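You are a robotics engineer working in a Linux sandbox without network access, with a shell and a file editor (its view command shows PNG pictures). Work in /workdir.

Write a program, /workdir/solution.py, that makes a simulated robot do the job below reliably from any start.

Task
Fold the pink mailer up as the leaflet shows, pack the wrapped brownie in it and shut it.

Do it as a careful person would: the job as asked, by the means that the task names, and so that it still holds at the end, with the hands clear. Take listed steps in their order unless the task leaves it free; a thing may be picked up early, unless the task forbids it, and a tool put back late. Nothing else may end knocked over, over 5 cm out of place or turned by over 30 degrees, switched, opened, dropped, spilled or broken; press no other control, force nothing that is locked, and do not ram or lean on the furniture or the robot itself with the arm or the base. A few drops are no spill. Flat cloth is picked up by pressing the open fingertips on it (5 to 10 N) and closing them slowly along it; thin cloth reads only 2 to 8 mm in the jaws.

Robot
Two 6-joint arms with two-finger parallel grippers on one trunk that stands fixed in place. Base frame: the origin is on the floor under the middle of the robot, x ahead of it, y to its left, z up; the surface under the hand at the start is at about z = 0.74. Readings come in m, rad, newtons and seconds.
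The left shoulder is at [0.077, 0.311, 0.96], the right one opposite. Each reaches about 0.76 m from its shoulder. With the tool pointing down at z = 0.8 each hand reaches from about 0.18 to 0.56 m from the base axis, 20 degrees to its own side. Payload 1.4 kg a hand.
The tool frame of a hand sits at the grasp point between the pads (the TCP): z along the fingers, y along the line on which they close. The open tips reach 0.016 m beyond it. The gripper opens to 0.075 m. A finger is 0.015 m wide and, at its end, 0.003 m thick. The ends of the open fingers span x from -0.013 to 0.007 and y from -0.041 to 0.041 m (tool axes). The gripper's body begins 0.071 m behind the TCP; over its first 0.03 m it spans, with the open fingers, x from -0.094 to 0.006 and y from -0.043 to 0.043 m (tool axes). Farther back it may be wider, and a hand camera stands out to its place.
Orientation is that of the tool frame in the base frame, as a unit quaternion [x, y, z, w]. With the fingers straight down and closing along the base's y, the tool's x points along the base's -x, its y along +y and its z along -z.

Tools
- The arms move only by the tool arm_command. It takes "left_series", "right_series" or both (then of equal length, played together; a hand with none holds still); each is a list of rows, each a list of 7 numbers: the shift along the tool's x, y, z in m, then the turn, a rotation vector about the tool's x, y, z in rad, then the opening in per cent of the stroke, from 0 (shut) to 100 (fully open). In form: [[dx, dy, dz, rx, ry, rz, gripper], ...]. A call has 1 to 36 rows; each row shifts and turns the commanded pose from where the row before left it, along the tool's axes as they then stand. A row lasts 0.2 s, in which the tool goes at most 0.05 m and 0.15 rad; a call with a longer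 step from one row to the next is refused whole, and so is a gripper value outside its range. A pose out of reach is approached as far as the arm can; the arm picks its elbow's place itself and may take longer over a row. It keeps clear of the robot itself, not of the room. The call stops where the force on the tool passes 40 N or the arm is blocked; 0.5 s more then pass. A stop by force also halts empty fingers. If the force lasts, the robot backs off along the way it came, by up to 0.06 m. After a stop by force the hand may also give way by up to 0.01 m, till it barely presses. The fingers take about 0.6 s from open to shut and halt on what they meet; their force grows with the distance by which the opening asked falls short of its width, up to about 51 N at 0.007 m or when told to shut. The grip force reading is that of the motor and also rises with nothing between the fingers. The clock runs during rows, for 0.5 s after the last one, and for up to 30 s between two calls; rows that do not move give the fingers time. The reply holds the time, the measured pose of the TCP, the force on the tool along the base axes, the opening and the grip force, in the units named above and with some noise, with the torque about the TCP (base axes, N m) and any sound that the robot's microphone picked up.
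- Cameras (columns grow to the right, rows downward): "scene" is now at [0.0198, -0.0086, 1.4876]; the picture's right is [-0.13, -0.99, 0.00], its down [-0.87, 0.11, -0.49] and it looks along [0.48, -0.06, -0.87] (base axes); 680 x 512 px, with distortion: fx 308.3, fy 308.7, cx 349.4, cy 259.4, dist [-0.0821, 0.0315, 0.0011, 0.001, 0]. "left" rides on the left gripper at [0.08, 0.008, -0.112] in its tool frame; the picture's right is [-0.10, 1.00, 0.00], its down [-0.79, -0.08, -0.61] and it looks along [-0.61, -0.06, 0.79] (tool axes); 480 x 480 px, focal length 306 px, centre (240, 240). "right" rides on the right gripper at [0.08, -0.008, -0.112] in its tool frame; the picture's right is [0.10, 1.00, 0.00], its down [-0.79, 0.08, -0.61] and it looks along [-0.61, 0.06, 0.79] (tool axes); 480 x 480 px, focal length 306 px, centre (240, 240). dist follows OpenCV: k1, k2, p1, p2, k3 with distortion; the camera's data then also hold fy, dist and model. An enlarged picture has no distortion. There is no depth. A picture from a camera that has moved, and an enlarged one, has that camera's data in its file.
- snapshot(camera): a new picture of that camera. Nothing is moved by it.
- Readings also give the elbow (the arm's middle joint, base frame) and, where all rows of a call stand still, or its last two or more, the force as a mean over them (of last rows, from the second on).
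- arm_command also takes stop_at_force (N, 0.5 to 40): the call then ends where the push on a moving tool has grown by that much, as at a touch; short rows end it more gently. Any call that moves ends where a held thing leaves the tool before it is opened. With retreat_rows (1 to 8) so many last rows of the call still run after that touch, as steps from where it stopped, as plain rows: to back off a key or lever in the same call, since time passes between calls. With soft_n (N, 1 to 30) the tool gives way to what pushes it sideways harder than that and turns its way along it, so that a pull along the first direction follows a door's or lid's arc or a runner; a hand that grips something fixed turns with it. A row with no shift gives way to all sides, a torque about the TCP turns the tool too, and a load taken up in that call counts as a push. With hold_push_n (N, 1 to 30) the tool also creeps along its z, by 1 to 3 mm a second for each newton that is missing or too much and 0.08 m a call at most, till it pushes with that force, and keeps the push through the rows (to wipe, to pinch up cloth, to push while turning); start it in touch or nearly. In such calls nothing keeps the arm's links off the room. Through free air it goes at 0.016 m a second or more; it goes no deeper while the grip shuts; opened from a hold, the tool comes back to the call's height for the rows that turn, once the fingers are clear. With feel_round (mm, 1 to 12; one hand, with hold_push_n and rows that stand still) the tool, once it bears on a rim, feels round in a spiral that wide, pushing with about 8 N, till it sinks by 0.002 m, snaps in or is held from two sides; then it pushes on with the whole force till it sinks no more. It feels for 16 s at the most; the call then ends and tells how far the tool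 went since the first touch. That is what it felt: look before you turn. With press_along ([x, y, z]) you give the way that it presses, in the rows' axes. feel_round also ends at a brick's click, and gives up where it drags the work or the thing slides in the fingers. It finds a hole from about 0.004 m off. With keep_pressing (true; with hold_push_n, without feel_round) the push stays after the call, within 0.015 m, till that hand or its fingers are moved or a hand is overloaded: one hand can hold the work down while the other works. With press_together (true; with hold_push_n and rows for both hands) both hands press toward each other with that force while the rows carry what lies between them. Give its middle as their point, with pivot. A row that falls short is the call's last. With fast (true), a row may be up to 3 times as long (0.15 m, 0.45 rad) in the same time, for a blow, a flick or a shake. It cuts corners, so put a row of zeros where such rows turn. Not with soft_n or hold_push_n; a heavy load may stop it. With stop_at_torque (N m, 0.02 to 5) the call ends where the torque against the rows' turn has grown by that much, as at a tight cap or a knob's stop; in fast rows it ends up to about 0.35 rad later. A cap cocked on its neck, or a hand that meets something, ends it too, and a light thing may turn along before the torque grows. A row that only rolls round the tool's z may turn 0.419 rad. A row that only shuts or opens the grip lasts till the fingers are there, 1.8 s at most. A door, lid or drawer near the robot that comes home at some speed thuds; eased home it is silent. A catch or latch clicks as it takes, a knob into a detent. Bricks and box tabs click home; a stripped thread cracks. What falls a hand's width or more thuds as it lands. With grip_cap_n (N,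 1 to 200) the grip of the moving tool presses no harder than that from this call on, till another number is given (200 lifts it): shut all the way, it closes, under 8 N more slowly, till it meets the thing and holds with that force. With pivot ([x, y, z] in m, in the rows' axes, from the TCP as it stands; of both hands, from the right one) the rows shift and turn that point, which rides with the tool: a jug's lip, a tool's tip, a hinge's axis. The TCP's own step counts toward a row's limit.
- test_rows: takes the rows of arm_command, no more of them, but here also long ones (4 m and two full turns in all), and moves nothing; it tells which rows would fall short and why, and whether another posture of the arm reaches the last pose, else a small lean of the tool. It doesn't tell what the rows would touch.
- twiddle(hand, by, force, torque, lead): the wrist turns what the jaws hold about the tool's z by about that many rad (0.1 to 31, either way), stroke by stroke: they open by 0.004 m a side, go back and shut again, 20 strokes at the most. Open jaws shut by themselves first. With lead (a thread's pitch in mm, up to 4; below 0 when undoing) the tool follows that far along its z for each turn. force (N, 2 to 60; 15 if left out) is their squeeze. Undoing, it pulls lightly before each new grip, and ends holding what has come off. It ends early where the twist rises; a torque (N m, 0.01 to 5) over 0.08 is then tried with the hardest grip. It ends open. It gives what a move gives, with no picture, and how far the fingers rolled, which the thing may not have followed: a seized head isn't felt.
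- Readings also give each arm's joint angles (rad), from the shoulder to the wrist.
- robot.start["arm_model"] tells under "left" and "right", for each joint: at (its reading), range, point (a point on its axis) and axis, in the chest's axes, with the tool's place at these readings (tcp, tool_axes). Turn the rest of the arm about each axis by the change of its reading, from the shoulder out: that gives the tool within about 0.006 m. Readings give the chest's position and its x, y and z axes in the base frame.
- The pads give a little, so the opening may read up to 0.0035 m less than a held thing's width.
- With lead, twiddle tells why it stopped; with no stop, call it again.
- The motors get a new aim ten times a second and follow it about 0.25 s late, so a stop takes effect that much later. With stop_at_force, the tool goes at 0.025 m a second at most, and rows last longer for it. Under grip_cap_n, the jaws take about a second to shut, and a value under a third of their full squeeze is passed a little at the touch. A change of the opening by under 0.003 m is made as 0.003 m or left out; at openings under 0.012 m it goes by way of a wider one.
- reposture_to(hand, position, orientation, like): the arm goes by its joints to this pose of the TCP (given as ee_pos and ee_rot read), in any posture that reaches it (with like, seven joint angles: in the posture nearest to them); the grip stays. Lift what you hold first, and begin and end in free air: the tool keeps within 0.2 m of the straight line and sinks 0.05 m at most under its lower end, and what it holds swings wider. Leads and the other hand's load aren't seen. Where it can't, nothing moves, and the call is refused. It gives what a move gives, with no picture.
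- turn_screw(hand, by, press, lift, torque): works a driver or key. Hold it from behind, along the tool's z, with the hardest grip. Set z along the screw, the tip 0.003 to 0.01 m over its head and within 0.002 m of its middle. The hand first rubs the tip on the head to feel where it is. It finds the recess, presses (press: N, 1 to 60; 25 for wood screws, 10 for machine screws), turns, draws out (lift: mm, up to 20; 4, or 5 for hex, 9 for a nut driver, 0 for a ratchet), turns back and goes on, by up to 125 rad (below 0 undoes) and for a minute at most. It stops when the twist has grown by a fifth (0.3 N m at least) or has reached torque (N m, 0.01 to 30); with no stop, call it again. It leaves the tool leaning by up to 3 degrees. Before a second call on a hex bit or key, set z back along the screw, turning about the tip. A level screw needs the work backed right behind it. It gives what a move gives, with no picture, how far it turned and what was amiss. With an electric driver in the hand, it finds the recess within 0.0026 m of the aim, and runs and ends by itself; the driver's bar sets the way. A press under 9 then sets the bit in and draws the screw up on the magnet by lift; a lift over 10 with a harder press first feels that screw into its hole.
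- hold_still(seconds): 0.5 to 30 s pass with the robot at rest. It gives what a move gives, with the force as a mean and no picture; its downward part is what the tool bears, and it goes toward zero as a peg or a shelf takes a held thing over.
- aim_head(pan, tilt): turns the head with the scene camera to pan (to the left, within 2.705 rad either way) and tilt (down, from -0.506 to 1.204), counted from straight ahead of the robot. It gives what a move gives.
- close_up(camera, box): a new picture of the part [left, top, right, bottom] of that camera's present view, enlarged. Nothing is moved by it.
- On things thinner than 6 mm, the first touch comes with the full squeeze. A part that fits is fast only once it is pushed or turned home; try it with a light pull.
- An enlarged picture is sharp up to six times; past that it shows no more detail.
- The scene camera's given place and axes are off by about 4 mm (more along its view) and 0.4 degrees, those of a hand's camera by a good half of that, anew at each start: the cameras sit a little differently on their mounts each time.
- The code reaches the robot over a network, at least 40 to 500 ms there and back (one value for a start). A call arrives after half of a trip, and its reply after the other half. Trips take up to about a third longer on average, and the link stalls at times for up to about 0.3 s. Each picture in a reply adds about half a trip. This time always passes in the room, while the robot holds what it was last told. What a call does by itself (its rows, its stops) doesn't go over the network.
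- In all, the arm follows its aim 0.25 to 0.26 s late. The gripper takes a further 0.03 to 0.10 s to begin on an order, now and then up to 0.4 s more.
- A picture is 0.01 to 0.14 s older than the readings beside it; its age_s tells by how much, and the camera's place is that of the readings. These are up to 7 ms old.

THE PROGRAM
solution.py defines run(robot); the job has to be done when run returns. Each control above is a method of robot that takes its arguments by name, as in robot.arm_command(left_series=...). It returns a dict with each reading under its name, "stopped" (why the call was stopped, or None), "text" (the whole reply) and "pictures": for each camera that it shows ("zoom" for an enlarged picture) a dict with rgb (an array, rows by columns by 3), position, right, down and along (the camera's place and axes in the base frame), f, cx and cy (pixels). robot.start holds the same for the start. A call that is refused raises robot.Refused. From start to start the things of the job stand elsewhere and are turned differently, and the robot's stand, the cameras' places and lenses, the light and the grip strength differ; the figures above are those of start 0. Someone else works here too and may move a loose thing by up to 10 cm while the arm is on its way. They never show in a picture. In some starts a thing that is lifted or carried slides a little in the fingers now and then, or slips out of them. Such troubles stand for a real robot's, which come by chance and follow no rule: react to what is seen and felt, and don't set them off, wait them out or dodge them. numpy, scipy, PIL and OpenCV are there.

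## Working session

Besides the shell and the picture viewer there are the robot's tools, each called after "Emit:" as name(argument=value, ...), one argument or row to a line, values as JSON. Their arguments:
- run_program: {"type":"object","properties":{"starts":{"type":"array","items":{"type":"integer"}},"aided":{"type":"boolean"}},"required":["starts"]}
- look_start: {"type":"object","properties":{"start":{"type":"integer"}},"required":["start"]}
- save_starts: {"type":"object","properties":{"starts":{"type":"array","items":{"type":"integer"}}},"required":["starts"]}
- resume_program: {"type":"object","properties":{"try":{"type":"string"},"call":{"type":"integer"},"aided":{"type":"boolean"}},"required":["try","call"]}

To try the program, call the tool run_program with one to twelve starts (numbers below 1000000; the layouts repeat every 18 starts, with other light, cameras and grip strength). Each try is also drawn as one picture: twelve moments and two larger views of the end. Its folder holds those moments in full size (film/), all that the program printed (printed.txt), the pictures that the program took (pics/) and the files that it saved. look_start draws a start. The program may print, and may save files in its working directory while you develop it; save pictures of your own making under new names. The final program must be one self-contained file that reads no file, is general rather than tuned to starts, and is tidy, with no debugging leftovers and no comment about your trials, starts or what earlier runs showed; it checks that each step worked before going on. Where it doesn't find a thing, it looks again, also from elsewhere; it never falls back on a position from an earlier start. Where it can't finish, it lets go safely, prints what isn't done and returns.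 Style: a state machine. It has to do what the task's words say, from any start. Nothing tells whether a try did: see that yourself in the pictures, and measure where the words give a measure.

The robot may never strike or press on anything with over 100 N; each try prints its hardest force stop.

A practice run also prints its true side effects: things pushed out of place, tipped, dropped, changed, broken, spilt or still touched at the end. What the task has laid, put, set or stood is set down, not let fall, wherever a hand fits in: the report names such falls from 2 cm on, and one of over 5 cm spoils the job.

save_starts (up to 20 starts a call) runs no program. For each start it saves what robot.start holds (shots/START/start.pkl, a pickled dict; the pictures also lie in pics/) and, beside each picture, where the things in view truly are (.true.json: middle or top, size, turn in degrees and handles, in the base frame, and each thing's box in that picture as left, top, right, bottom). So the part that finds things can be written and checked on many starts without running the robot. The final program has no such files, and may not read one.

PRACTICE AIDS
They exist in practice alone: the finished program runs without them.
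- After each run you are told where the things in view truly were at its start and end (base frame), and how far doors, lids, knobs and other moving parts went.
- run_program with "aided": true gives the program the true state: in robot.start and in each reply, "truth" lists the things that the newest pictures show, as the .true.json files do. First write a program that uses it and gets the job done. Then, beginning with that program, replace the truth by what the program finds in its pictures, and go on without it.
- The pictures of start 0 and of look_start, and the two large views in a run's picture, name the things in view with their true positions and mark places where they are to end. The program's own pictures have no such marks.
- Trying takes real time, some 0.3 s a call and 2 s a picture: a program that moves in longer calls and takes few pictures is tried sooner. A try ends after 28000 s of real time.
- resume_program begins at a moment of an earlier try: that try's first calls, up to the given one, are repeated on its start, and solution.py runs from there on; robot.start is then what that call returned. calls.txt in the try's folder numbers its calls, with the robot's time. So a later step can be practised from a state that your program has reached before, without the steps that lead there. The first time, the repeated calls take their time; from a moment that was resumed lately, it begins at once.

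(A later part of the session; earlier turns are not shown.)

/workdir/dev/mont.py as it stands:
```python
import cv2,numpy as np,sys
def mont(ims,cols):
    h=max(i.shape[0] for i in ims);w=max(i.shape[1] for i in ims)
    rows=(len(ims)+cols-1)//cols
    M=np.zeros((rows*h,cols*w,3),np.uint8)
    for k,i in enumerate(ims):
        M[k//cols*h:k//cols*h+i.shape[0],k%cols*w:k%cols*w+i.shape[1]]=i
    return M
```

```bash
cd /workdir && cat src/f_states.py
```

```text
# --------------------------------------------------------------- the states

class Job(Bench):
    """The state machine. Each state does one step, checks it, and returns the next state."""

    def __init__(self, robot):
        super().__init__(robot)
        self.state, self.setbacks, self.packed = self.find_things, 0, False

    def run(self):
        while self.state:
            self.advance()

    def advance(self):
        try:
            self.state = self.state()
        except (Trouble, self.robot.Refused) as trouble:
            print(f"{self.state.__name__}: {trouble}")
            self.setbacks += 1
            self.state = self.recover if self.setbacks < SETBACKS else self.give_up if self.state != self.give_up else None

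    def find_things(self):
        self.park(*self.hands.both)
        for pan in (0, 0.4, -0.4):
            self.eyes.face(pan)
            self.mailer.search(self.eyes.view, np.arange(-180, 180, 4) * DEG)
            self.eyes.mailer = self.eyes.fit_mailer(self.mailer, [])
            if self.mailer.met > 0.5 and self.eyes.find_brownie():
                break
        else:
            raise Trouble("the mailer and the brownie are not both to be seen")
        self.eyes.face()
        self.eyes.measure()
        self.eyes.true_up()
        self.eyes.map_table()
        return self.clear_brownie

    def brownie_spot(self):
        """A place for the brownie that is clear of the blank's way and of the hands' work: its own, if that will do."""
        goal = self.short_of_leaflet(FLAT_PLACE) if self.mailer["back"] < 30 else WORK_PLACE
        way = [shape for t in np.linspace(0, 1, 9) for shape in outlines(on_table(self.mailer.x + t * (goal - self.mailer.x)), self.mailer.angles)]
        room = self.eyes.table.room(way)
        spots = [np.array([x, y, SQUARE]) for x in np.arange(0.5, 0.551, 0.01) for y in np.arange(-0.36, -0.179, 0.01)]

        def cost(x):
            corners = block(on_table(x), 0.1, 0.06, 0)
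            return 5 * max(0, 0.03 - room(corners)) + np.linalg.norm(x[:2] - (0.52, -0.205))

        corners = block(on_table(self.eyes.brownie), *BROWNIE)
        if corners[:, 0].min() > 0.468 and corners[:, 1].max() < -0.135 and room(corners) > 0.008:
            return self.eyes.brownie
        return min(spots, key=cost)

    def clear_brownie(self):
        require(self.eyes.find_brownie(), "the brownie is not to be seen")
        self.spot = self.brownie_spot()
        if self.spot is self.eyes.brownie:
            return self.square_up
        if not self.right.known:
            require(self.calibrate([self.right], VIEWS[:5]), "the right hand's camera did not agree with the scene")
            return self.clear_brownie
        self.take_brownie((0, 12, -15, -28))
        self.set_brownie(self.spot, 0.012)
        self.park(self.right)
        require(self.eyes.brownie_near(self.spot), "the brownie is not where it was put")
        self.eyes.measure()
        return self.square_up

    def square_up(self):
        if self.mailer["back"] > 10:
            return self.raise_back
        self.drag_to(self.short_of_leaflet(FLAT_PLACE))
        if min(self.left.known, self.right.known) < 6:
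            self.park(*self.hands.both)
            self.eyes.measure()
            require(self.calibrate(self.hands.both, VIEWS), "the hands' cameras did not agree with the scene")
        return self.lift_wing

    def lift_wing(self):
        """Bend the left wing up, to get a finger under the lid."""
        self.hold_down(self.right, (50, 172), (12, 14, 0), 22)
        self.eyes.measure()
        self.scoop(self.left, "wing", (126, 174), 3.8)
        self.leave(self.right, (20, -20, 40))
        return self.raise_back

    def raise_back(self):
        """Swing the lid and the back wall up, and so far over that the wall springs back to nearly upright."""
        arm, holder = self.left, self.right
        under = ramp(self.mailer["left wing"], [10, 15, 35], [111, 108, 84])      # how far the fingers get in under the wing

        def step(angle, share=1.0):
            angles = {"back": angle, "lid": share * ramp(angle, [0, 10, 100, 125], [0, 5, 5, 0])}
            u = ramp(angle, [0, 10, 30, 60, 120], [under, 0.65 * under + 25, 0.35 * under + 42, 70, 50])
            point = on("lid", (u, ramp(angle, [0, 90, 130], [175, 150, 104]), -4), angles)
            lean = ramp(angle, [0, 15, 50, 110], [57, 72, 72, 50]), ramp(angle, [90, 120], [0, -5]), 0
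            downward = ramp(angle, [50, 90, 150, 160], [0, 0.5, 0.55, 0.5])     # this keeps the blank from sliding
            push = turned("lid", (0, -downward, 1), angles) * share * ramp(angle, [100, 130, 140, 160], [1.3, 3.1, 3.8, 21])
            return Step(self.at(arm, np.maximum(point, (-999, -999, 5)), lean), 12, 0, self.along(arm, push))

        def come_behind():
            entry = step(self.mailer["back"] - 15, 0)
            self.go(arm, Step(self.beside(arm, entry.pose, (110, 0, 0)), 25, 0))
            self.glide(arm, entry)

        if self.mailer["back"] < 35:
            self.hold_down(holder, (45, -20), (35, ramp(self.mailer.x[0], [0.29, 0.34], [10, 25]), 90), 22, 45)
            self.eyes.measure()
            if self.mailer["back"] < 20:
                self.go(arm, Step(self.at(arm, (150, 175, 35), (57, 0, 0)), grip=0))
                self.place(arm, Step(self.at(arm, (138, 175, 5), (57, 0, 0)), 10))
                self.go(arm, Step(self.at(arm, (under, 175, 5), (57, 0, 0)), 4, push=self.along(arm, -X)))
            else:
                come_behind()
            self.go(arm, *map(step, np.arange(max(self.mailer["back"] - 15, 4), 101, 4)),
                    *[step(angle, max(0, angle - 52) / 48) for angle in np.linspace(100, 42, 10)[1:]])
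            self.leave(holder, (0, 0, 30))
            self.hold_down(holder, (128, -15), (48, 0, 0), 19, 33)
        else:
            self.hold_down(holder, (128, -15), (48, 0, 0), 19)
            come_behind()
        self.eyes.measure({"back": max(self.mailer["back"], 49)})
        require(self.mailer["back"] > 30, "the lid did not come up")
        self.go(arm, *[step(angle, ramp(angle, [50, 90], [0, 1])) for angle in np.linspace(self.mailer["back"] - 7, 140, 18)[1:]])
        self.go(arm, *map(step, (147, 147, 153, 153, 160, 160, 160, 160)))
        self.go(arm, *[step(angle, ramp(angle, [75, 115], [0, 1])) for angle in np.linspace(160, 62, 18)[1:]])
        self.leave(arm, (110, 0, 0))
        self.leave(holder, (30, 0, 50))
        self.go(arm, Step(self.at(arm, (200, 0, 100), (45, 0, 0)), 30))
        self.eyes.measure({"back": 84, "left back ear": -18, "right back ear": -18})
        require(self.mailer["back"] > 70, "the back wall does not stay up")
        return self.bend_front

    def bend_front(self):
        """Get a finger under the front wall by way of its ear, and bend the wall so that it stays off the table."""
        arm, holder, lean = self.right, self.left, (65, 0, 0)
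        self.drag_to(WORK_PLACE)
        self.hold_down(holder, (15, -18), (45, 0, 90), 22)
        self.eyes.measure()
        if self.mailer["front"] > 18:
            return self.raise_front

        def step(angle, share=1.0):
            point = np.maximum(on("front", (70, -106, -2), {"front": angle}), (-999, -999, 3))
            push = turned("front", (0, 0, share * ramp(angle, [0, 10], [0, 6.5])), {"front": angle})
            lean = ramp(angle, [0, 15, 60], [65, 68, 62]), 0, ramp(angle, [15, 60], [0, -20])
            return Step(self.at(arm, point, lean, OPEN), 8, OPEN, self.along(arm, push))

        self.scoop(arm, "front ear", (137.4, -80), 1.1)
        self.go(arm, Step(self.at(arm, (158, -95, 30), lean, OPEN), grip=OPEN))
        self.place(arm, Step(self.at(arm, (146, -95, 4), lean, OPEN), 10))
        self.go(arm, Step(self.at(arm, (92, -106, 3), lean, OPEN), 6, push=self.along(arm, -X)))
        self.go(arm, Step(self.at(arm, (72, -106, 3), lean, OPEN), 4, push=self.along(arm, -4 * X)))
        self.go(arm, *map(step, np.linspace(0, 30, 7)[1:]))
        self.go(arm, *map(step, np.linspace(30, 62, 6)[1:]))
        self.go(arm, *[step(angle, max(0, angle - 30) / 32) for angle in np.linspace(62, 20, 5)[1:]])
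        self.leave(arm, (90, 0, 25))
        self.eyes.measure({"front": 27, "right front ear": 17})
        require(self.mailer["front"] > 18, "the front wall does not stay off the table")
        return self.raise_front

    def raise_front(self):
        """Close the right hand on the front wall, so that it holds it upright."""
        arm = self.right

        def step(angle):
            u, v, w = on("front", (40, -114.5, 0), {"front": angle})
            gap = np.clip(-v - 45, 0, OPEN) if angle < 90 else 7
            return Step(self.at(arm, (u, v - 2 * (angle == 90), max(w - 26, 7)), ON_WALL, -gap), 8, gap,
                        self.along(arm, Y * ramp(angle, [15, 30, 70, 90], [0, 4, 3, 0])))

        first = np.clip(self.mailer["front"] - 15, 15, 45)
        entry = self.beside(arm, step(first).pose, (0, -7, 0))
        self.go(arm, Step(self.beside(arm, entry, (60, 0, 70)), 25, OPEN))
        self.glide(arm, Step(entry, 8, step(first).grip))
        self.go(arm, *map(step, np.linspace(first, 60, 7)))
        self.go(arm, *map(step, (70, 80, 90)), Step(rows=2))
        self.hands.grip(arm, 0)
        self.go(arm, Step(push=-6 * Z, rows=2))
        require(1.2 < arm.gap < 5, "the front wall is not between the fingers")
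        self.leave(self.left, (70, 0, 70))
        self.go(self.left, Step(self.at(self.left, (190, -30, 80), (50, 0, 30)), 25))
        self.eyes.measure({"back": self.mailer["back"], "front": 89})
        require(self.mailer["front"] > 78, "the front wall is not upright")
        return self.fold_left_ears

    def fold_left_ears(self):
        """Fold them in, and take the front wall over from the right hand."""
        self.fold_ears(self.left)
        self.pinch(self.left, (40, -56.5, 32), ON_WALL, 36)
        self.go(self.left, Step(push=-6 * Z, rows=2))
        self.let_go(self.right, 30)
        self.go(self.right, Step(self.at(self.right, (190, -40, 100), (50, 0, 30)), 25))
        self.eyes.measure({"back": self.mailer["back"], "front": 89})
        require(self.mailer["front"] > 78, "the front wall is not upright")
        return self.fold_right_ears

    def fold_right_ears(self):
        """Fold them in, draw the back wall upright by its ear, and pinch the tips of both: that holds both walls."""
        arm, ear = self.right, "right back ear"

        def on_ear(angle):
            return self.at(arm, on(ear, (119, 86, 1.5), {"back": angle, ear: 90}), (0, 45 - (92 - angle) * 0.7, 0))

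        self.fold_ears(arm)
        now = self.mailer["back"]
        self.go(arm, Step(self.beside(arm, backed(on_ear(now), 60), (50, 0, 10)), 25, 38), Step(backed(on_ear(now), 60)))
        self.glide(arm, Step(on_ear(now), 15))
        self.hands.grip(arm, 0, 4)
        require(arm.gap > 1.2, "the fingers missed the back ear")
        self.go(arm, *[Step(on_ear(angle), 6, push=self.along(arm, (0, -0.5, -1))) for angle in np.linspace(now, 94, 5)[1:]])
        self.hands.grip(arm, 19)
        self.go(arm, Step(self.at(arm, (85.2, 12, 19), (0, 42, 0)), 8), Step(rows=2))
        self.hands.grip(arm, 0, 4)
        self.go(arm, Step(shifted(arm.tip, -0.003 * Z), 4, push=-3 * Z, rows=3))
        self.hands.grip(arm, 0)
        require(arm.gap > 1.2, "the fingers missed the ears")
        self.let_go(self.left, 30)
        self.go(self.left, Step(self.at(self.left, (190, -40, 100), (40, 20, 20)), 25))
        self.eyes.measure({"back": 90, "front": 89, "left wing": self.mailer["left wing"]})
        require(min(self.mailer["back"], self.mailer["front"]) > 83, "the pinched ears do not hold the walls upright")
        return self.fold_left_side

    def fold_left_side(self):
        """Bend the wing back out of the way; roll the side wall, lock it, and keep hold of it."""
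        arm, lean = self.left, (35, 35, 0)
        if self.mailer["left wing"] > 3:
            self.go(arm, Step(self.at(arm, (130, 0, 130), lean), 25, 0), Step(self.at(arm, (116, 40, 122), lean)),
                    Step(self.at(arm, (114, 88, 120), lean), 8, push=self.along(arm, 2 * Y)))
            self.go(arm, Step(self.at(arm, (130, 30, 122), lean), 15), Step(self.at(arm, (190, 0, 90), lean), 25))
            self.mailer.angles["left wing"] = -2
        self.roll_side(arm, self.right)
        self.lock_side(arm)
        self.hands.grip(arm, 0)
        self.go(arm, Step(push=-5 * Z, rows=2))
        self.let_go(self.right, 26)
        return self.fold_right_side

    def fold_right_side(self):
        arm = self.right
        if self.left.grip:
            self.pinch(self.left, (85, 5, 22), (0, 38, 0), 30)
            self.go(self.left, Step(push=-5 * Z, rows=2))
        self.go(arm, Step(self.at(arm, (190, -20, 110), (35, 35, 0)), 25))
        self.eyes.measure({name: self.mailer[name] for name in ("right front ear", "right back ear")})
        require(min(self.mailer["right front ear"], self.mailer["right back ear"]) > 55, "the right ears have come out")
        self.roll_side(arm, self.left)
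        self.lock_side(arm)
        for arm in self.hands.both:
            self.let_go(arm, 24, 80)
            self.go(arm, Step(self.at(arm, (200, -30, 130), (30, 15, 60)), 25))
        self.eyes.measure({"left outer": 90, "right outer": 90})
        require(min(self.mailer["left outer"], self.mailer["right outer"]) > 80, "a side wall has sprung open")
        return self.pack

    def slide_back(self):
        """If the box has strayed, take it by a side wall and slide it to where the work is done."""
        if (np.abs(self.mailer.x - WORK_PLACE) > [0.022, 0.03, 9 * DEG]).any():
            arm = self.left if self.mailer.x[1] > 0 else self.right
            self.pinch(arm, (85, -10, 40), (0, ramp(self.mailer.x[0], [0.3, 0.38], [15, 35]), 0), 34)
            self.go(arm, Step(on_table(WORK_PLACE) @ inv(self.mailer.frame) @ arm.goal, 8, push=-Z), Step(rows=2))
            self.let_go(arm, 24, 70)
            self.park(arm)
            self.mailer.x = WORK_PLACE.copy()
            self.eyes.measure()

    def brownie_inside(self):
        return (np.abs(apply(inv(self.mailer.frame), np.r_[self.eyes.brownie[:2], TABLE_Z])[:2]) < (0.04, 0.035)).all()

    def pack(self):
        """Set the brownie on the box's floor."""
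        arm, lean = self.right, (12, 18, 90)
        self.slide_back()
        self.park(arm)
        require(self.eyes.find_brownie(), "the brownie is not to be seen")
        if not self.brownie_inside():
            self.take_brownie((12,))
            self.go(arm, Step(shifted(arm.goal, 0.015 * Z), 10), Step(self.at(arm, (215, -10, 35), lean), 15))
            self.eyes.measure()
            require(self.holds_brownie, "the brownie slipped")
            self.go(arm, Step(self.at(arm, (170, -15, 95), lean)), Step(self.at(arm, (4, -8, 92), lean)))
            require(self.holds_brownie, "the brownie slipped")
            self.place(arm, Step(self.at(arm, (4, 13, 26), lean), 10))
            self.go(arm, Step(self.at(arm, (4, 14, 22), lean), 3, rows=2))
            self.hands.grip(arm, 59, GENTLE)
            self.go(arm, Step(self.at(arm, (4, -8, 92), lean), 15), Step(self.at(arm, (170, -30, 120), (20, 10, 90)), 25))
            self.hands.grip(arm, 59)
            self.eyes.measure()
            require(self.eyes.brownie_near(self.mailer.x) and self.brownie_inside(), "the brownie is not in the box")
        self.packed = True
        return self.fold_wings

    def fold_wings(self):
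        left, right = self.hands.both
        self.go(left, Step(self.at(left, (170, 0, 140), (45, 0, 90)), 25, 38))
        self.pinch(left, (50, 56.5, 115), ON_LID, 38)
        self.go(right, Step(self.at(right, (170, 0, 140), (45, 0, 90)), 25, 8))
        self.eyes.measure()
        self.squeeze_wing(right)
        self.hands.grip(left, 9)
        self.go(left, Step(self.at(left, (140, 57, 135), ON_LID)))
        self.squeeze_wing(left)
        self.release_wing(right)
        self.eyes.measure({"right wing": 103})
        require(self.mailer["right wing"] > 88, "the wing does not stay in")
        return self.shut_lid

    def shut_lid(self):
        """Fold the tuck over, and swing the lid down by it, so that it enters behind the front wall."""
        arm, holder, lean = self.right, self.left, (55, -2, 0)
        entry = self.on_tuck(arm, 0, -15, (0, 0), 30)
        self.go(arm, Step(self.at(arm, (150, 60, 190), (50, 3, 90)), 25, 30), Step(self.beside(arm, entry.pose, (120, 0, -10))))
        self.glide(arm, entry)
        self.bear_on(arm, lambda t, force: self.on_tuck(arm, 0, t, (0, force * min(1, t / 12)), None if t > 85 else 30 + t / 8.5),
                     [(0, 8, 16, 24), (32, 40, 48), (56, 64, 72), (80, 88, 96), (104, 112)], 4, 10,
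                     lambda t: {holder: [Step(push=self.along(holder, 3 * max(0, np.cos(t * DEG)) * Y), rows=3)]})
        require(self.lag(arm) < 18, "the tuck did not fold")
        self.release_wing(holder)
        self.mailer.angles["tuck"] = 114
        self.eyes.measure()
        self.go(holder, Step(self.at(holder, (150, 85, 100), (55, 0, 45)), grip=0), Step(self.at(holder, (110, 90, 40), lean)),
                Step(self.at(holder, (10, 76, 12), lean)))
        self.place(holder, Step(self.at(holder, (10, 64.5, 6), lean), 6))
        self.go(holder, Step(self.at(holder, (10, 64.5, 2), lean), 3, push=-10 * Z, rows=3))
        self.eyes.measure()
        force = self.bear_on(arm, lambda lid, force: self.on_tuck(arm, lid, 114, (force, 4.5)),
                             [(5, 10, 15), (20, 25, 30), (35, 40, 45), (50, 55), (60, 65), (68, 71)], 3, 8)
        require(self.lag(arm) < 14, "the tuck did not go in")
        self.go(arm, self.on_lid(arm, 73, 20, 48, force), self.on_lid(arm, 76, 5, 60, force))
        self.go(arm, self.on_lid(arm, 90, 5, 60, 6), self.on_lid(arm, 90, 5, 60, 12), Step(push=-12 * Z, rows=3))
        self.leave(arm, (30, 0, 70))
        self.leave(holder, (90, 30, 40))
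        self.mailer.angles.update(lid=90, tuck=90)
        return self.check_shut

    def check_shut(self):
        self.park(*self.hands.both)
        self.eyes.measure({"lid": 90})
        require(self.mailer["lid"] > 86, "the lid is not shut")
        print("The brownie is packed and the mailer is shut.")

    def free_hands(self):
        """Set down what is held, let go, and get clear."""
        if self.holds_brownie:
            self.set_brownie(self.spot, max(0.012, self.right.goal[2, 3] - TABLE_Z))
        for arm in self.hands.both:
            arm.goal, arm.push = arm.tip, np.zeros(3)
            if arm.goal[2, 3] < TABLE_Z + 0.25 and abs(arm.goal[1, 3] - self.mailer.x[1]) < 0.3:
                self.let_go(arm, min(arm.gap + 16, OPEN), 80)
            self.park(arm)

    def recover(self):
        """Let go, see how far the job has got, and take it up from there."""
        self.free_hands()
        if self.eyes.table is None:
            return self.find_things
        raise SystemExit

    def give_up(self):
        print("Not done.")
        self.free_hands()


def run(robot):
    Job(robot).run()
```

```bash
cd /workdir && cat src/c_see.py src/d_mailer.py
```

```text
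# ---------------------------------------------------------------- pictures

TABLE_Z = 0.74
# The part of a hand camera's picture that its own open gripper hides.
GRIPPER = [(0, 290), (145, 175), (175, 175), (170, 325), (298, 335), (298, 175), (335, 175), (480, 300), (480, 480), (0, 480)]


class Picture:
    """A picture with its camera's lens and pose, and what its colours tell."""

    def __init__(self, data, gripper=False):
        self.rgb = np.ascontiguousarray(data["rgb"])
        axes = Rotation.from_matrix(np.c_[data["right"], data["down"], data["along"]]).as_matrix()
        self.pose = pose(data["position"], axes)
        self.f = np.array([data["f"], data.get("fy", data["f"])])
        self.centre = np.array([data["cx"], data["cy"]]) - 0.5
        self.dist = np.array(data["dist"]) if "dist" in data else None

        log = np.log(cv2.GaussianBlur(self.rgb.astype(np.float32), (0, 0), 0.8) + 12)
        level, red, blue = log.mean(2), log[..., 0] - log[..., 1], log[..., 2] - log[..., 1]
        grey = (red < 0.14) & (level >= np.percentile(level, 85) - 0.5)
        if grey.sum() > 500:
            red, blue = red - np.median(red[grey]), blue - np.median(blue[grey])
        self.level = level - np.median(level[grey] if grey.sum() > 500 else level)
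        self.red, self.blue = red, blue
        self.card = np.clip(red / 0.27, 0, 1) * np.clip((blue + 0.1) / 0.06, 0, 1)
        self.brown = np.clip(red / 0.2, 0, 1) * np.clip((-blue - 0.03) / 0.08, 0, 1)
        self.rosy = np.exp(level) * (np.exp(red) - 1) * np.clip((blue + 0.16) / 0.06, 0, 1)
        dark = ((self.level < -0.42) & (self.card < 0.5)).astype(np.uint8)
        self.free = 1 - cv2.dilate(cv2.erode(dark, np.ones((7, 7))), np.ones((13, 13)))   # not hidden by an arm
        if gripper:
            self.free = cv2.fillPoly(np.ones_like(dark), [np.array(GRIPPER)], 0)

    def pixels(self, d):
        """Where points given in the camera's axes fall."""
        xy = d[..., :2] / np.maximum(d[..., 2:], 1e-3)
        if self.dist is not None:
            k1, k2, p1, p2, k3 = self.dist
            x, y = xy[..., 0], xy[..., 1]
            r = np.minimum(x * x + y * y, 3)
            g = 1 + r * (k1 + r * (k2 + r * k3))
            xy = np.stack([x * g + 2 * p1 * x * y + p2 * (r + 2 * x * x),
                           y * g + p1 * (r + 2 * y * y) + 2 * p2 * x * y], -1)
        return xy * self.f + self.centre

    def project(self, points):
        return self.pixels(apply(inv(self.pose), points))

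    def rays(self, pixels):
        """Directions, in the camera's axes, of the pixels of a picture without distortion."""
        return np.c_[(pixels - self.centre) / self.f, np.ones(len(pixels))].astype(np.float32)


class Plan:
    """A square of a level plane as a picture shows it from above: columns along x, rows along y."""

    def __init__(self, picture, middle, half, scale, z=TABLE_Z):
        self.eye, self.scale, self.z = picture.pose[:3, 3], scale, z
        self.corner = np.asarray(middle, float)[:2] - half
        self.size = 2 * int(half / scale) + 1
        gx, gy = np.meshgrid(*(self.corner[:, None] + scale * np.arange(self.size)))
        self.source = picture.project(np.stack([gx, gy, np.full(gx.shape, z)], -1)).astype(np.float32)

    def show(self, image):
        return cv2.remap(image, self.source, None, cv2.INTER_LINEAR)

    def cells(self, points):
        """Where the camera sees these points on the plane."""
        d = points - self.eye
        return (self.eye[:2] + d[..., :2] * (self.z - self.eye[2]) / d[..., 2:] - self.corner) / self.scale

    def paint(self, shapes):
        """Mask of what these convex shapes, given by their corners in the room, cover."""
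        image = np.zeros((self.size, self.size), np.float32)
        for corners in shapes:
            cv2.fillConvexPoly(image, cv2.convexHull(np.int32(self.cells(corners) * 16)), 1, shift=4)
        return image

    def match(self, image, pattern, mask):
        """The best correlation of the image with the pattern within the mask, and the shift that gives it."""
        x, y, w, h = cv2.boundingRect(np.uint8(mask))
        weight, pattern = mask[y:y + h, x:x + w] / mask.sum(), pattern[y:y + h, x:x + w]
        pattern = pattern - (pattern * weight).sum()
        mean, square, cross = (cv2.matchTemplate(a, b, cv2.TM_CCORR) for a, b in ((image, weight), (image ** 2, weight), (image, pattern * weight)))
        _, value, _, at = cv2.minMaxLoc(cross / np.sqrt((square - mean ** 2 + 0.02) * (pattern ** 2 * weight).sum()))
        return value, (np.array(at) - (x, y)) * self.scale


def on_table(x):
    return pose([x[0], x[1], TABLE_Z], rot(Z * x[2]))


def finger_end(picture, near):
    """Pixel of the end of the dark finger that points up near the given pixel, or None."""
    x0, y0 = int(near[0]) - 22, int(near[1]) - 28
    level = picture.rgb[y0:y0 + 64, x0:x0 + 44].max(2).astype(np.float32)
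    dark = np.percentile(level[-12:], 10)
    _, labels, stats, _ = cv2.connectedComponentsWithStats((level < dark + 30).astype(np.uint8))
    k = 1 + np.argmax(stats[1:, 4] * (stats[1:, 1] + stats[1:, 3] == len(level)))
    top = stats[k, 1]
    col = int(np.nonzero(labels[top] == k)[0].mean())
    if not (5 <= top < 56 and 8 <= col <= 35):
        return None
    patch = level[top - 4:top + 5, col - 7:col + 8]
    behind = np.median(patch[:2])
    if patch[:2].std() > 8 or behind < dark + 70:
        return None
    cover = np.clip((behind - patch) / (behind - dark), 0, 1)
    cover[cover < 0.12] = 0
    middle = (cover[4:7] * np.arange(15)).sum() / cover[4:7].sum()
    return np.array([x0 + col - 7 + middle, y0 + top + 4.5 - cover[:, 5:10].sum(0).max()])


# -------------------------------------------------------------- the mailer
# Its frame: origin on the table under the middle of the floor, x to the right, y to the lid.

CARD = 0.003


def _panels():
    """name: (parent, point on the crease, axis that folds it up, outline), all in mm on the flat blank."""
    def whole(half):
        return half + [(-u, v) for u, v in half[::-1]]

    def flip(outline, su, sv):
        return [(su * u, sv * v) for u, v in outline][::su * sv]

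    panels = {
        "floor": (None, (0, 0), X, whole([(85.2, -56.5), (88.3, -56.5), (88.3, 56.5), (85.2, 56.5)])),
        "front": ("floor", (0, -56.5), -X, whole([(3.7, -104.6), (7.4, -107.1), (10.4, -114.5), (85.2, -114.5), (85.2, -56.5)])),
        "back": ("floor", (0, 56.5), X, whole([(85.2, 56.5), (85.2, 114.5), (77.2, 114.5)])),
        "lid": ("back", (0, 114.5), X, whole([(77.2, 114.5), (77.2, 116.5), (77.2, 217.3), (77.2, 223.8), (72.2, 223.8)])),
        "tuck": ("lid", (0, 223.8), X, whole([(72.2, 223.8), (72.2, 256), (70.7, 263.6), (66.4, 270.1), (60, 274.5), (52, 276)])),
    }
    ear = [(85.2, 59.6), (134, 59.6), (137.4, 63.2), (137.4, 96.4), (112.6, 110.4), (85.2, 112.5)]
    wing = [(77.2, 116.5), (84.6, 117.6), (92, 121.2), (98.6, 126.8), (112.6, 143), (126, 163.5), (126, 200.4), (77.2, 217.3)]
    outer = [(88.3, -56.5), (93, -57.8), (146.3, -57.8), (146.3, -53.6), (146.3, 53.6), (146.3, 57.8), (93, 57.8), (88.3, 56.5)]
    top = [(146.3, -53.6), (153, -53.4), (153, 53.4), (146.3, 53.6)]
    inner = [(153, -53.4), (209, -51.2), (209, -40), (212, -39), (212, -20), (209, -19),
             (209, 19), (212, 20), (212, 39), (209, 40), (209, 51.2), (153, 53.4)]
    for side, s in (("right", 1), ("left", -1)):
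        panels[side + " front ear"] = ("front", (85.2 * s, 0), -Y * s, flip(ear, s, -1))
        panels[side + " back ear"] = ("back", (85.2 * s, 0), -Y * s, flip(ear, s, 1))
        panels[side + " wing"] = ("lid", (77 * s, 0), -Y * s, flip(wing, s, 1))
        panels[side + " outer"] = ("floor", (88.3 * s, 0), -Y * s, flip(outer, s, 1))
        panels[side + " top"] = (side + " outer", (146.3 * s, 0), -Y * s, flip(top, s, 1))
        panels[side + " inner"] = (side + " top", (153 * s, 0), -Y * s, flip(inner, s, 1))
    return panels


PANELS = _panels()
NAMES = list(PANELS)
SLOTS = [[(a, c), (a, d), (b, d), (b, c)] for a, b in ((79.4, 83.8), (-83.8, -79.4)) for c, d in ((17.8, 41.6), (-41.6, -17.8))]


def fold(angles):
    """Each panel's move from the flat blank, in the mailer's frame, for {name: degrees}."""
    moves = {None: np.eye(4)}
    for name, (parent, (u, v), axis, _) in PANELS.items():
        moves[name] = moves[parent] @ turn_about(np.array([u * MM, v * MM, CARD / 2]), axis * angles.get(name, 0) * DEG)
    return moves


def panels_at(place, angles):
    """The moves of all panels as one array, for a mailer whose frame is at place."""
    moves = fold(angles)
    return place @ np.array([moves[name] for name in NAMES])


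def outlines(place, angles):
    return [apply(T, np.c_[PANELS[name][3], np.full(len(PANELS[name][3]), 1.5)] * MM)
            for name, T in zip(NAMES, panels_at(place, angles))]


def _shapes():
    """A map of each panel at 0.25 mm (0 none, 1 near a crease, 2 near a cut), and points along its rim."""
    def draw(outline, holes, corner, size):
        mask = np.zeros(size[::-1], np.uint8)
        for corners, value in [(outline, 1)] + [(hole, 0) for hole in holes]:
            cv2.fillPoly(mask, [np.int32((np.array(corners) - corner) * 64)], value, shift=4)
        return mask

    maps, rim = [], []
    for k, (name, (*_, outline)) in enumerate(PANELS.items()):
        holes = SLOTS if name == "floor" else []
        corner = np.min(outline, 0) - 2
        size = np.int32((np.max(outline, 0) + 2 - corner) * 4)
        joined = [n for n in NAMES if PANELS[n][0] == name or PANELS[name][0] == n]
        others = sum(draw(PANELS[n][3], [], corner, size) for n in joined)
        own = draw(outline, holes, corner, size)
        to_cut = cv2.distanceTransform(np.uint8(own + others > 0), cv2.DIST_L2, 3)
        to_rim = cv2.distanceTransform(own, cv2.DIST_L2, 3)
        maps.append((corner * MM, own * np.uint8(1 + (to_cut <= to_rim + 2))))
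        for corners in map(np.array, [outline] + holes):
            for a, b in zip(corners, np.roll(corners, -1, 0)):
                count = int(np.linalg.norm(b - a) / 4)
                rim += [[k, *(a + t * (b - a)) * MM, w, *unit(b - a), 0]
                        for t in (np.arange(count) + 0.5) / max(count, 1) for w in (0, CARD)]
    rim = np.array(rim)
    return maps, rim[:, 0].astype(int), rim[:, 1:4], rim[:, 4:]


MAPS, RIM_PANEL, RIM, RIM_WAY = _shapes()


def cast(panels, rays, which=range(len(NAMES)), behind=None):
    """Depth and colour (1 face, 0.25 cut edge, 0 none) that rays meet, for panels given in the camera's axes."""
    depth, colour = (np.full(len(rays), 9.0), np.zeros(len(rays))) if behind is None else map(np.copy, behind)
    for k in which:
        (corner, cells), T = MAPS[k], inv(panels[k]).astype(np.float32)
        eye, d = T[:3, 3], T[:3, :3] @ rays.T
        for n, w in enumerate(np.linspace(0, CARD, 3)[::-1 if eye[2] > 0 else 1]):
            t = np.float32(w - eye[2]) / (d[2] + 1e-9)
            col, row = (eye[:2, None] + t * d[:2] - corner[:, None]) * 4000 + 0.5
            near = np.nonzero((t > 0) & (t < depth) & (col >= 0) & (row >= 0) & (col < cells.shape[1]) & (row < cells.shape[0]))[0]
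            kind = cells[row[near].astype(int), col[near].astype(int)]
            hit, kind = near[kind > 0], kind[kind > 0]
            depth[hit], colour[hit] = t[hit], np.where((kind == 2) & (n > 0), 0.25, 1)
    return depth, colour


def fit_edges(picture, layout, x, spread, reach, skip=()):
    """Fit x so that the card's edges fall on the picture's; layout(x) gives the panels in the camera's axes.

    Returns x, the count of edge points that were met, and the count of those in view.
    """
    start, x, prior = np.array(x, float), np.array(x, float), np.asarray(spread, float) ** -2.0

    def project(panels, k, points):
        return picture.pixels(np.einsum("nij,nj->ni", panels[k, :3, :3], points) + panels[k, :3, 3])

    for far in reach:
        panels = layout(x)
        at = project(panels, RIM_PANEL, RIM)
        along = project(panels, RIM_PANEL, RIM + 1e-4 * RIM_WAY) - at
        across = along[:, ::-1] * [1, -1] / (np.linalg.norm(along, axis=1)[:, None] + 1e-12)
        fall = cast(panels, picture.rays(at - 1.2 * across))[1] - cast(panels, picture.rays(at + 1.2 * across))[1]
        inside = ((at > 4) & (at < np.array(picture.card.shape[::-1]) - 5)).all(1)
        use = np.nonzero((np.abs(fall) > 0.5) & inside & ~np.isin(RIM_PANEL, skip))[0]
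        if len(use) < 20:
            return x, 0, len(use)
        at, out = at[use], across[use] * np.sign(fall[use])[:, None]
        t = np.arange(-far - 2, far + 2.1, 0.5)
        line = (at[:, None] + t[:, None] * out[:, None]).astype(np.float32)
        profile = cv2.remap(picture.card if far > 5 else picture.rosy, line, None, cv2.INTER_LINEAR, borderMode=cv2.BORDER_REPLICATE)
        if far <= 5:
            profile /= profile.max(1, keepdims=True).clip(10)
        free = cv2.remap(picture.free, line, None, cv2.INTER_NEAREST)[:, 2:-2]
        drop = (profile[:, :-4] - profile[:, 4:]) * free
        k = np.clip((drop * np.exp(-0.5 * (t[2:-2] / far) ** 2)).argmax(1), 1, drop.shape[1] - 2)
        a, b, c = (drop[np.arange(len(use)), k + j] for j in (-1, 0, 1))
        offset = t[k + 2] + 0.5 * np.clip(0.5 * (a - c) / np.minimum(a - 2 * b + c, -1e-6), -1, 1)
        in_view = free[:, free.shape[1] // 2] > 0
        seen = in_view & (b > 0.16)
        J = np.stack([((project(layout(x + e), RIM_PANEL[use], RIM[use]) - at) * out).sum(1) / 1e-5 for e in 1e-5 * np.eye(len(x))], 1)
        step = np.zeros(len(x))
        for n in range(8):
            w = seen / (1 + ((offset - J @ step) * (1 + 0.5 * n) / (far + 3)) ** 2) ** 2 / far
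            step = np.linalg.solve((J.T * w) @ J + np.diag(prior), (J.T * w) @ offset + prior * (start - x))
        x += step
    return x, int((seen & (np.abs(offset - J @ step) < 1.6)).sum()), int(in_view.sum())


def carried(name):
    """Numbers of a panel and of all that hang on it."""
    return [NAMES.index(name)] + [k for n in NAMES if PANELS[n][0] == name for k in carried(n)]


class Mailer:
    """Where the mailer lies (x, y, turn) and how far each crease is folded (degrees)."""

    def __init__(self, x, angles=None):
        self.x = np.array(x, float)
        self.angles = {**dict.fromkeys(NAMES[1:], 0.0), **(angles or {})}
        self.met, self.wrong = 0, 1

    @property
    def frame(self):
        return on_table(self.x)

    @property
    def corners(self):
        return np.concatenate(outlines(self.frame, self.angles))

    def __getitem__(self, name):
        return self.angles[name]

    def search(self, picture, turns):
        """Find it anywhere on the table, at one of these turns."""
        plan = Plan(picture, (0.42, 0.05), 0.75, 0.005)
        card, best = plan.show(picture.card), (-1, None)
        for turn in turns:
            inside = plan.paint(outlines(on_table([*self.x[:2], turn]), self.angles))
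            value, shift = plan.match(card, inside, cv2.dilate(inside, np.ones((9, 9))))
            if value > best[0]:
                best = value, np.r_[self.x[:2] + shift, turn]
        self.x = best[1]

    def fit(self, picture, unknown, reach):
        """Fit it to an enlarged picture; the creases named in unknown may stand at any angle."""
        camera = inv(picture.pose)
        rows, cols = np.nonzero(picture.free[::3, ::3])
        rays, card = picture.rays(np.c_[cols, rows] * 3.0), picture.card[rows * 3, cols * 3]

        def refine(names, reach, skip=()):
            def layout(x):
                return panels_at(camera @ on_table(x), {**self.angles, **dict(zip(names, x[3:]))})

            x, met, in_view = fit_edges(picture, layout, np.r_[self.x, [self[n] for n in names]],
                                        [0.02, 0.02, 0.1] + [3] * len(names), reach, skip)
            self.x, self.met = x[:3], met / max(in_view, 60)
            self.angles.update(zip(names, x[3:]))

        unsure = [k for name in unknown for k in carried(name)]
        refine([], reach, unsure)
        for name in unknown:
            moving = carried(name)
            still = cast(panels_at(camera @ self.frame, self.angles), rays, set(range(len(NAMES))) - set(moving))
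            tries = np.arange(-20 if "ear" in name else 0, 121, 2.5 if len(moving) < 4 else 1.5)
            wrong = [((cast(panels_at(camera @ self.frame, {**self.angles, name: t}), rays, moving, still)[1] - card) ** 2).sum()
                     for t in tries]
            self.angles[name] = float(tries[np.argmin(wrong + 0.2 * np.abs(tries - self[name]))])
        refine([n for n in self.angles if n in unknown or abs(self[n]) > 0.5 or n == "lid"], (8, 5, 3, 3))
        colour = cast(panels_at(camera @ self.frame, self.angles), rays)[1]
        self.wrong = ((colour == 1) & (card < 0.3)).sum() / max((colour == 1).sum(), 1)



    def locate_camera(self, picture, shift, turn, reach):
        """The pose from which a picture of the flat blank was truly taken, or None."""
        def camera(x):
            return pose(picture.pose[:3, 3] + x[:3], rot(x[3:]) @ picture.pose[:3, :3])

        panels = panels_at(self.frame, self.angles)
        x, met, in_view = fit_edges(picture, lambda x: inv(camera(x)) @ panels, np.zeros(6), [shift] * 3 + [turn] * 3, reach)
        return camera(x) if met > max(60, 0.7 * in_view) else None


# --------------------------------------------------- the brownie, the table

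BROWNIE = np.array([0.105, 0.052, 0.028])
BAND = 0.042


def block(place, length, width, height):
    """Corners of a block that stands at place."""
    return apply(place, list(itertools.product((-length / 2, length / 2), (-width / 2, width / 2), (0, height))))


def match_brownie(picture, middle, half, scale, turns):
    """Score and place (x, y, turn) of the best match, near middle, for two dark brown ends about a pale band."""
    length, width, height = BROWNIE
    plan = Plan(picture, middle, half, scale, TABLE_Z + height)
    image, best = plan.show(np.clip(picture.level, -0.7, 0.6) - 0.3 * picture.brown), (-1, None)
    for turn in turns:
        place = on_table([*middle[:2], turn])
        body = plan.paint([block(place, *BROWNIE)])
        top, band = (plan.paint([block(place @ pose(Z * height), n, width, 0)]) for n in (length, BAND))
        mask = cv2.dilate(body, np.ones((2 * int(0.008 / scale) + 1,) * 2)) - body * (1 - top)
        value, shift = plan.match(image, 1.5 * band - top, mask)
        if value > best[0]:
            best = value, np.r_[middle[:2] + shift, turn]
    return best


class Table:
    """How far each spot of the table is from its edges and from the other things on it."""

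    def __init__(self, picture, own):
        """own: the shapes of the job's things, which do not count."""
        self.plan = Plan(picture, (0.45, 0), 0.6, 0.003)
        level = self.plan.show(picture.level)
        detail = cv2.GaussianBlur(level, (0, 0), 0.8) - cv2.GaussianBlur(level, (0, 0), 2)      # soft shadows have none
        own = cv2.dilate(self.plan.paint(own), np.ones((7, 7))) > 0
        edges = cv2.morphologyEx(np.uint8(np.abs(detail) > 0.018), cv2.MORPH_CLOSE, np.ones((3, 3))) * ~own
        _, labels, stats, _ = cv2.connectedComponentsWithStats(edges)
        _, labels = cv2.connectedComponents(np.uint8((edges == 0) | (stats[labels, 4] < 150)), connectivity=4)
        self.clear = labels == np.bincount(labels[own]).argmax()

    def room(self, without=()):
        """A function that tells how near points come to anything, these further shapes included."""
        clear = self.clear & (self.plan.paint(without) == 0)
        distance = cv2.distanceTransform(np.uint8(clear), cv2.DIST_L2, 5) * self.plan.scale

        def nearest(points):
            cols, rows = np.clip((points[:, :2] - self.plan.corner) / self.plan.scale + 0.5, 0, self.plan.size - 1).astype(int).T
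            return distance[rows, cols].min()
        return nearest


class Eyes:
    """The scene camera, and what it has shown of the mailer, the brownie and the table."""

    def __init__(self, robot):
        self.robot = robot
        self.fix = np.eye(4)                          # from the camera's given pose to its true one
        self.mailer = Mailer((0.4, 0, 0))
        self.view = self.brownie = self.table = None

    def picture(self, reply, name):
        picture = Picture(reply["pictures"][name])
        picture.pose = self.fix @ picture.pose
        return picture

    def face(self, pan=0.0):
        self.robot.aim_head(pan=pan, tilt=1.12)
        self.snapshot()

    def snapshot(self):
        self.view = self.picture(self.robot.snapshot(camera="scene"), "scene")

    def close_up(self, points, margin):
        """An enlarged picture of these points, with so many of the plain picture's pixels around them."""
        at, size = self.view.project(points), np.array(self.view.card.shape[::-1])
        half = size * min(0.5, ((np.ptp(at, axis=0) / 2 + margin) / size).max())
        middle = np.clip((at.min(0) + at.max(0)) / 2, half, size - half)
        return self.picture(self.robot.close_up(camera="scene", box=np.r_[middle - half, middle + half].tolist()), "zoom")

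    def fit_mailer(self, guess, unknown):
        picture, fits = self.close_up(guess.corners, 14), []
        for reach in ((6,), (24, 16, 10)):
            fits.append(Mailer(guess.x, guess.angles))
            fits[-1].fit(picture, unknown, reach)
            if fits[-1].met > 0.72:
                break
        self.zoom = picture
        return max(fits, key=lambda fit: fit.met)

    def measure(self, expected=None, spread=32):
        """See where the mailer is and how the creases in expected stand; returns how far it has moved."""
        expected, before = expected or {}, self.mailer
        guess = Mailer(before.x, {**before.angles, **expected})
        found = self.fit_mailer(guess, list(expected))
        if found.met < 0.5:
            self.snapshot()
            guess.search(self.view, guess.x[2] + np.arange(-spread, spread + 1, 4) * DEG)
            found = max(found, self.fit_mailer(guess, list(expected)), key=lambda fit: fit.met)
        if found.met < 0.4:
            raise Trouble("the mailer cannot be made out")
        self.mailer = found
        return np.linalg.norm((found.x - before.x) * [1, 1, 0.1])

    def brownie_near(self, x, half=0.1):
        """Look closely for the brownie near x; tells whether it is there."""
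        picture = self.close_up(block(on_table(x), *[2 * half] * 2, 0), 0)
        _, x = match_brownie(picture, x, half, 0.002, np.arange(0, 180, 6) * DEG)
        score, x = match_brownie(picture, x, 0.09, 0.001, x[2] + np.arange(-4.5, 5, 1.5) * DEG)
        self.score = score
        if score > 0.6:
            self.brownie = x
        return score > 0.6

    def find_brownie(self):
        """Look for it all over the table; tells whether it was found."""
        self.snapshot()
        for _ in range(4):
            _, x = match_brownie(self.view, np.array([0.45, -0.05]), 0.5, 0.004, np.arange(0, 180, 10) * DEG)
            if self.brownie_near(x):
                return True
            cv2.circle(self.view.level, np.int32(self.view.project(np.r_[x[:2], TABLE_Z])).tolist(), 25, 0, -1)
        return False

    def true_up(self):
        """Correct the camera's distance and tilt by the flat blank, whose size is known."""
        true = self.mailer.locate_camera(self.zoom, 0.005, 0.005, (5, 3, 3))
        if true is not None:
            self.fix = true @ inv(self.zoom.pose) @ self.fix

    def map_table(self):
        self.snapshot()
        self.table = Table(self.view, outlines(self.mailer.frame, self.mailer.angles) + [block(on_table(self.brownie), *BROWNIE)])
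```

```bash
cd /workdir && cat dev/hook.py dev/mk.sh dev/sm.py dev/lg.sh; python3 dev/sm.py 063 194 5 1; ls runs | tail -5; ls runs/063_start5 | head -30
```

```text
# ---- dev hooks
import pickle,glob,os,time,sys,traceback
np.set_printoptions(precision=1,suppress=True,linewidth=220)
SHORT={'pink mailer':'box','wrapped brownie':'brownie'}
KNOWN={'t','chest position','chest axes','head pan, tilt'}
ab=lambda n:''.join(w[0] for w in n.split()).upper() if ' ' in n else n
LOGF=open('log.txt','a')
def log(*a):print(*a,file=LOGF,flush=True)
class Spy:
    def __init__(s,robot): s.r=robot;s.start=robot.start;s.Refused=robot.Refused;s.n=0;s.truth={};s.said={};s.t=robot.start.get('t',0);s.eat(robot.start)
    def eat(s,r):
        for t in r.get('truth',[]):
            n=t['name'];n=SHORT.get(n,n.replace('pink mailer ','').replace(' wall','').replace('lid wing','wing').replace(' flap',''));s.truth[n]=dict(t,n=s.n)
        s.t=r.get('t',s.t);s.last=r
    def __getattr__(s,k):
        f=getattr(s.r,k)
        def g(**kw):
            s.n+=1;r=f(**kw);s.eat(r)
            snd=[l[:230] for l in r['text'].split('\n') if l.split(':')[0] not in KNOWN and not l.startswith(('left_','right_','right joints','left joints'))] if k=='arm_command' else []
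            if snd:log('   >>',s.n,snd)
            return r
        return g
    def ang(s):
        o=''
        for k in('box','brownie'):
            b=s.truth.get(k)
            if b:
                v=np.r_[np.array(b['centre'])*1000,b['yaw'],b['tilt']]
                if np.abs(v-s.said.get(k,0)).max()>1.5:s.said[k]=v;o+='%s(%.0f,%.0f,%.0f,%.0f,%.0f) '%(k,*v)
        return o+' '.join('%s=%.0f%s'%(ab(n),s.truth[n]['now'],'' if s.truth[n]['n']==s.n else '?') for n in NAMES if n in s.truth and 'now' in s.truth[n] and abs(s.truth[n]['now']-s.said.get(n,0))>=2 and not s.said.update({n:s.truth[n]['now']}))
JOB=[None]
def where():
    return '/'.join('%s:%d'%(f.name,f.lineno) for f in traceback.extract_stack()[:-2] if f.name not in('run','advance','go','glide','place','move','<module>','g','w','<lambda>') and 'solution' in f.filename)[-44:]
def _wrap(cls,name,after):
    f=getattr(cls,name)
    def w(s,*a,**k):
        try:r=f(s,*a,**k)
        except Trouble:after(s,None,*a,**k);raise
        after(s,r,*a,**k);return r
    setattr(cls,name,w)
def _hands(H,arms):
    J=JOB[0];B=inv(J.mailer.frame);f=lambda v:'(%.0f,%.0f,%.0f)'%tuple(v*1000)
    log(H.robot.n,where(),*['%s%s m%s g%.0f'%(a.name[0].upper(),f(apply(B,a.tip[:3,3])),f(B[:3,:3]@(a.tip[:3,3]-a.goal[:3,3])),a.gap) for a in arms],H.robot.ang())
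_wrap(Hands,'move',lambda H,r,paths:_hands(H,paths))
_wrap(Hands,'grip',lambda H,r,arm,*a:_hands(H,[arm]))
def _fit(E,m,guess,unknown):
    if m is None:return
    T=E.robot.truth;b=T.get('box');p=E.zoom
    e='' if not b else 'err%s '%((m.x-[*b['centre'][:2],b['yaw']*DEG])*[1000,1000,1/DEG])
    log(E.robot.n,'SEE',where()[-30:],m.x*[1000,1000,1/DEG],e+'met%.2f wr%.2f'%(m.met,m.wrong),' '.join('%s%.0f'%(ab(n),m[n])+('/%.0f'%T[n]['now'] if n in T else '') for n in NAMES[1:] if n in unknown or n in T and T[n]['n']==E.robot.n and abs(T[n]['now']-m[n])>6))
    im=p.rgb[...,::-1].copy()
    for o in outlines(m.frame,m.angles):cv2.polylines(im,[np.int32(p.project(o)*16)],True,(0,255,0),1,cv2.LINE_AA,4)
    cv2.putText(im,'%d %s'%(E.robot.n,JOB[0].state.__name__),(5,25),0,.8,(0,255,255),2);cv2.imwrite('s%04d.jpg'%E.robot.n,im)
_wrap(Eyes,'fit_mailer',_fit)
def _br(E,r,*a):
    b=E.robot.truth.get('brownie');log(E.robot.n,'BROWNIE',r,'%.2f'%E.score,r and E.brownie*[1000,1000,1/DEG],b and (b['centre'],b['yaw'],b['tilt']))
_wrap(Eyes,'brownie_near',_br)
_wrap(Bench,'calibrate',lambda J,r,arms,views:log('CAL',r,[(a.known,(inv(a.tip_from_camera)@inv(a.mount)@pose(TIP))[:3,3]*-1000,a.terms[:3]*1000,a.terms[6:12]*1000) for a in arms]))
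def plain(o):return {k:v for k,v in o.__dict__.items() if k not in('robot','chain','hands','eyes','left','right','both','state','reply','zoom')}
def pack_(o):
    if isinstance(o,(Picture,Mailer,Table,Plan,Chain)):return ('@',type(o).__name__,{k:pack_(v) for k,v in o.__dict__.items() if not(isinstance(o,Picture) and k in('rgb','red','blue','rosy','brown','level','free')) and k!='source'})
    return {k:pack_(v) for k,v in o.items()} if isinstance(o,dict) else o
def unpack_(o):
    if isinstance(o,tuple) and len(o)==3 and isinstance(o[0],str) and o[0]=='@':x=object.__new__(globals()[o[1]]);x.__dict__.update(unpack_(o[2]));return x
    return {k:unpack_(v) for k,v in o.items()} if isinstance(o,dict) else o
def save(J):
    spy=J.robot;r=J.hands.reply
    d=dict(n=spy.n,t=spy.t,truth=spy.truth,state=J.state.__name__,job=plain(J),eyes=plain(J.eyes),hands=plain(J.hands),arms=[dict(plain(a),chain=a.chain) for a in J.hands.both],q=r['right_joint angles']+r['left_joint angles'])
    d['arms']=[pack_(a) for a in d['arms']]
    pickle.dump(pack_(d),open('/workdir/state/%s_%d_%.1f_%d.pkl'%(d['state'],spy.n,spy.t,time.time()*1e6%1e12),'wb'))
def restore(robot):
    st=robot.start;best=None
    for f in sorted(glob.glob('/workdir/state/*.pkl'),key=os.path.getmtime):
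        if abs(float(f.split('_')[-2])-st['t'])>40:continue
        d=pickle.load(open(f,'rb'));e=np.abs(np.array(d['q'])-(st['right_joint angles']+st['left_joint angles'])).max()+.002*abs(d['t']-st['t'])+100*np.abs(np.array(d['arms'][0]['chain'][2]['at'])-START_AT(st,d)).max()
        if best is None or e<=best[0]:best=(e,f,d)
    e,f,d=best;log('restored',f,'%.4f'%e);spy=Spy(robot);spy.n=d['n'];spy.truth={**d['truth']};spy.eat(st)
    def new(cls,x):o=object.__new__(cls);o.__dict__.update(unpack_(x));o.robot=spy;return o
    J=new(Job,d['job']);J.eyes=new(Eyes,d['eyes']);H=J.hands=new(Hands,d['hands']);H.both=H.left,H.right=J.left,J.right=tuple(new(Arm,a) for a in d['arms'])
    H.take(dict(st,text=''));J.state=getattr(J,FORCE or d['state']);return J
START_AT=lambda st,d:np.array(d['arms'][0]['chain'][2]['at'])
FORCE=None;STOP=None;MAXSET=2
def run(robot):
    J=JOB[0]=restore(robot) if robot.start['t']>1 else Job(Spy(robot));s0=J.setbacks;path=[]
    try:
        while J.state and J.state.__name__!=STOP:
            if path:save(J)
            path.append('%s@%d'%(J.state.__name__[:9],J.robot.n));log('==',J.state.__name__,'call',J.robot.n,'t',J.robot.t);k=J.setbacks;J.advance()
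            if J.setbacks>k:log('!! SETBACK',J.robot.n)
            if J.setbacks-s0>=MAXSET:save(J);path.append('%s@%d'%(J.state.__name__[:9],J.robot.n));break
        else:
            if J.state:save(J)
    except BaseException:log(traceback.format_exc());print(traceback.format_exc()[-600:])
    print(*path,J.robot.n)
#!/bin/bash
# mk.sh 'python settings'  -> dev build ; mk.sh final -> plain build
cd /workdir
if [ "$1" = final ]; then cat src/[a-f]_*.py > solution.py; else (cat src/[a-f]_*.py dev/hook.py; echo "$1") > solution.py; fi
python3 -m py_compile solution.py
import sys,glob;sys.path.insert(0,'/workdir/dev')
from mont import *
d=glob.glob('/workdir/runs/%s*'%sys.argv[1])[0];f=sorted(glob.glob(d+'/s*.jpg'))
f=[x for x in f if int(x[-8:-4])>=int(sys.argv[2])][:int(sys.argv[3]) if len(sys.argv)>3 else 6]
ims=[cv2.resize(cv2.imread(x),(520,392)) for x in f]
if len(sys.argv)>4:ims.append(cv2.resize(cv2.imread(sorted(glob.glob(d+'/film/*'))[-1])[60:290,160:465],(520,392),interpolation=cv2.INTER_CUBIC))
cv2.imwrite('/workdir/view/a.png',mont(ims,3 if len(ims)>4 else 2))
#!/bin/bash
# lg.sh run [from-call] [to-call]
awk -v a=${2:-0} -v b=${3:-99999} '{n=($1==">>")?$2:($1=="==")?$4:$1} n+0>0{c=n+0} c>=a&&c<=b&&!/calibrate:/' /workdir/runs/$1*/log.txt | sed -E 's/^([0-9]+) [^ ]*\/([a-z_]+:[0-9]+) /\1 \2 /' | cut -c1-200
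059_start5
060_start5
061_start5
062_start5
063_start5
calls.txt
film
film.png
log.txt
pics
printed.txt
s0179.jpg
s0185.jpg
s0194.jpg
s0200.jpg
s0206.jpg
s0220.jpg
s0222.jpg
solution.py
```

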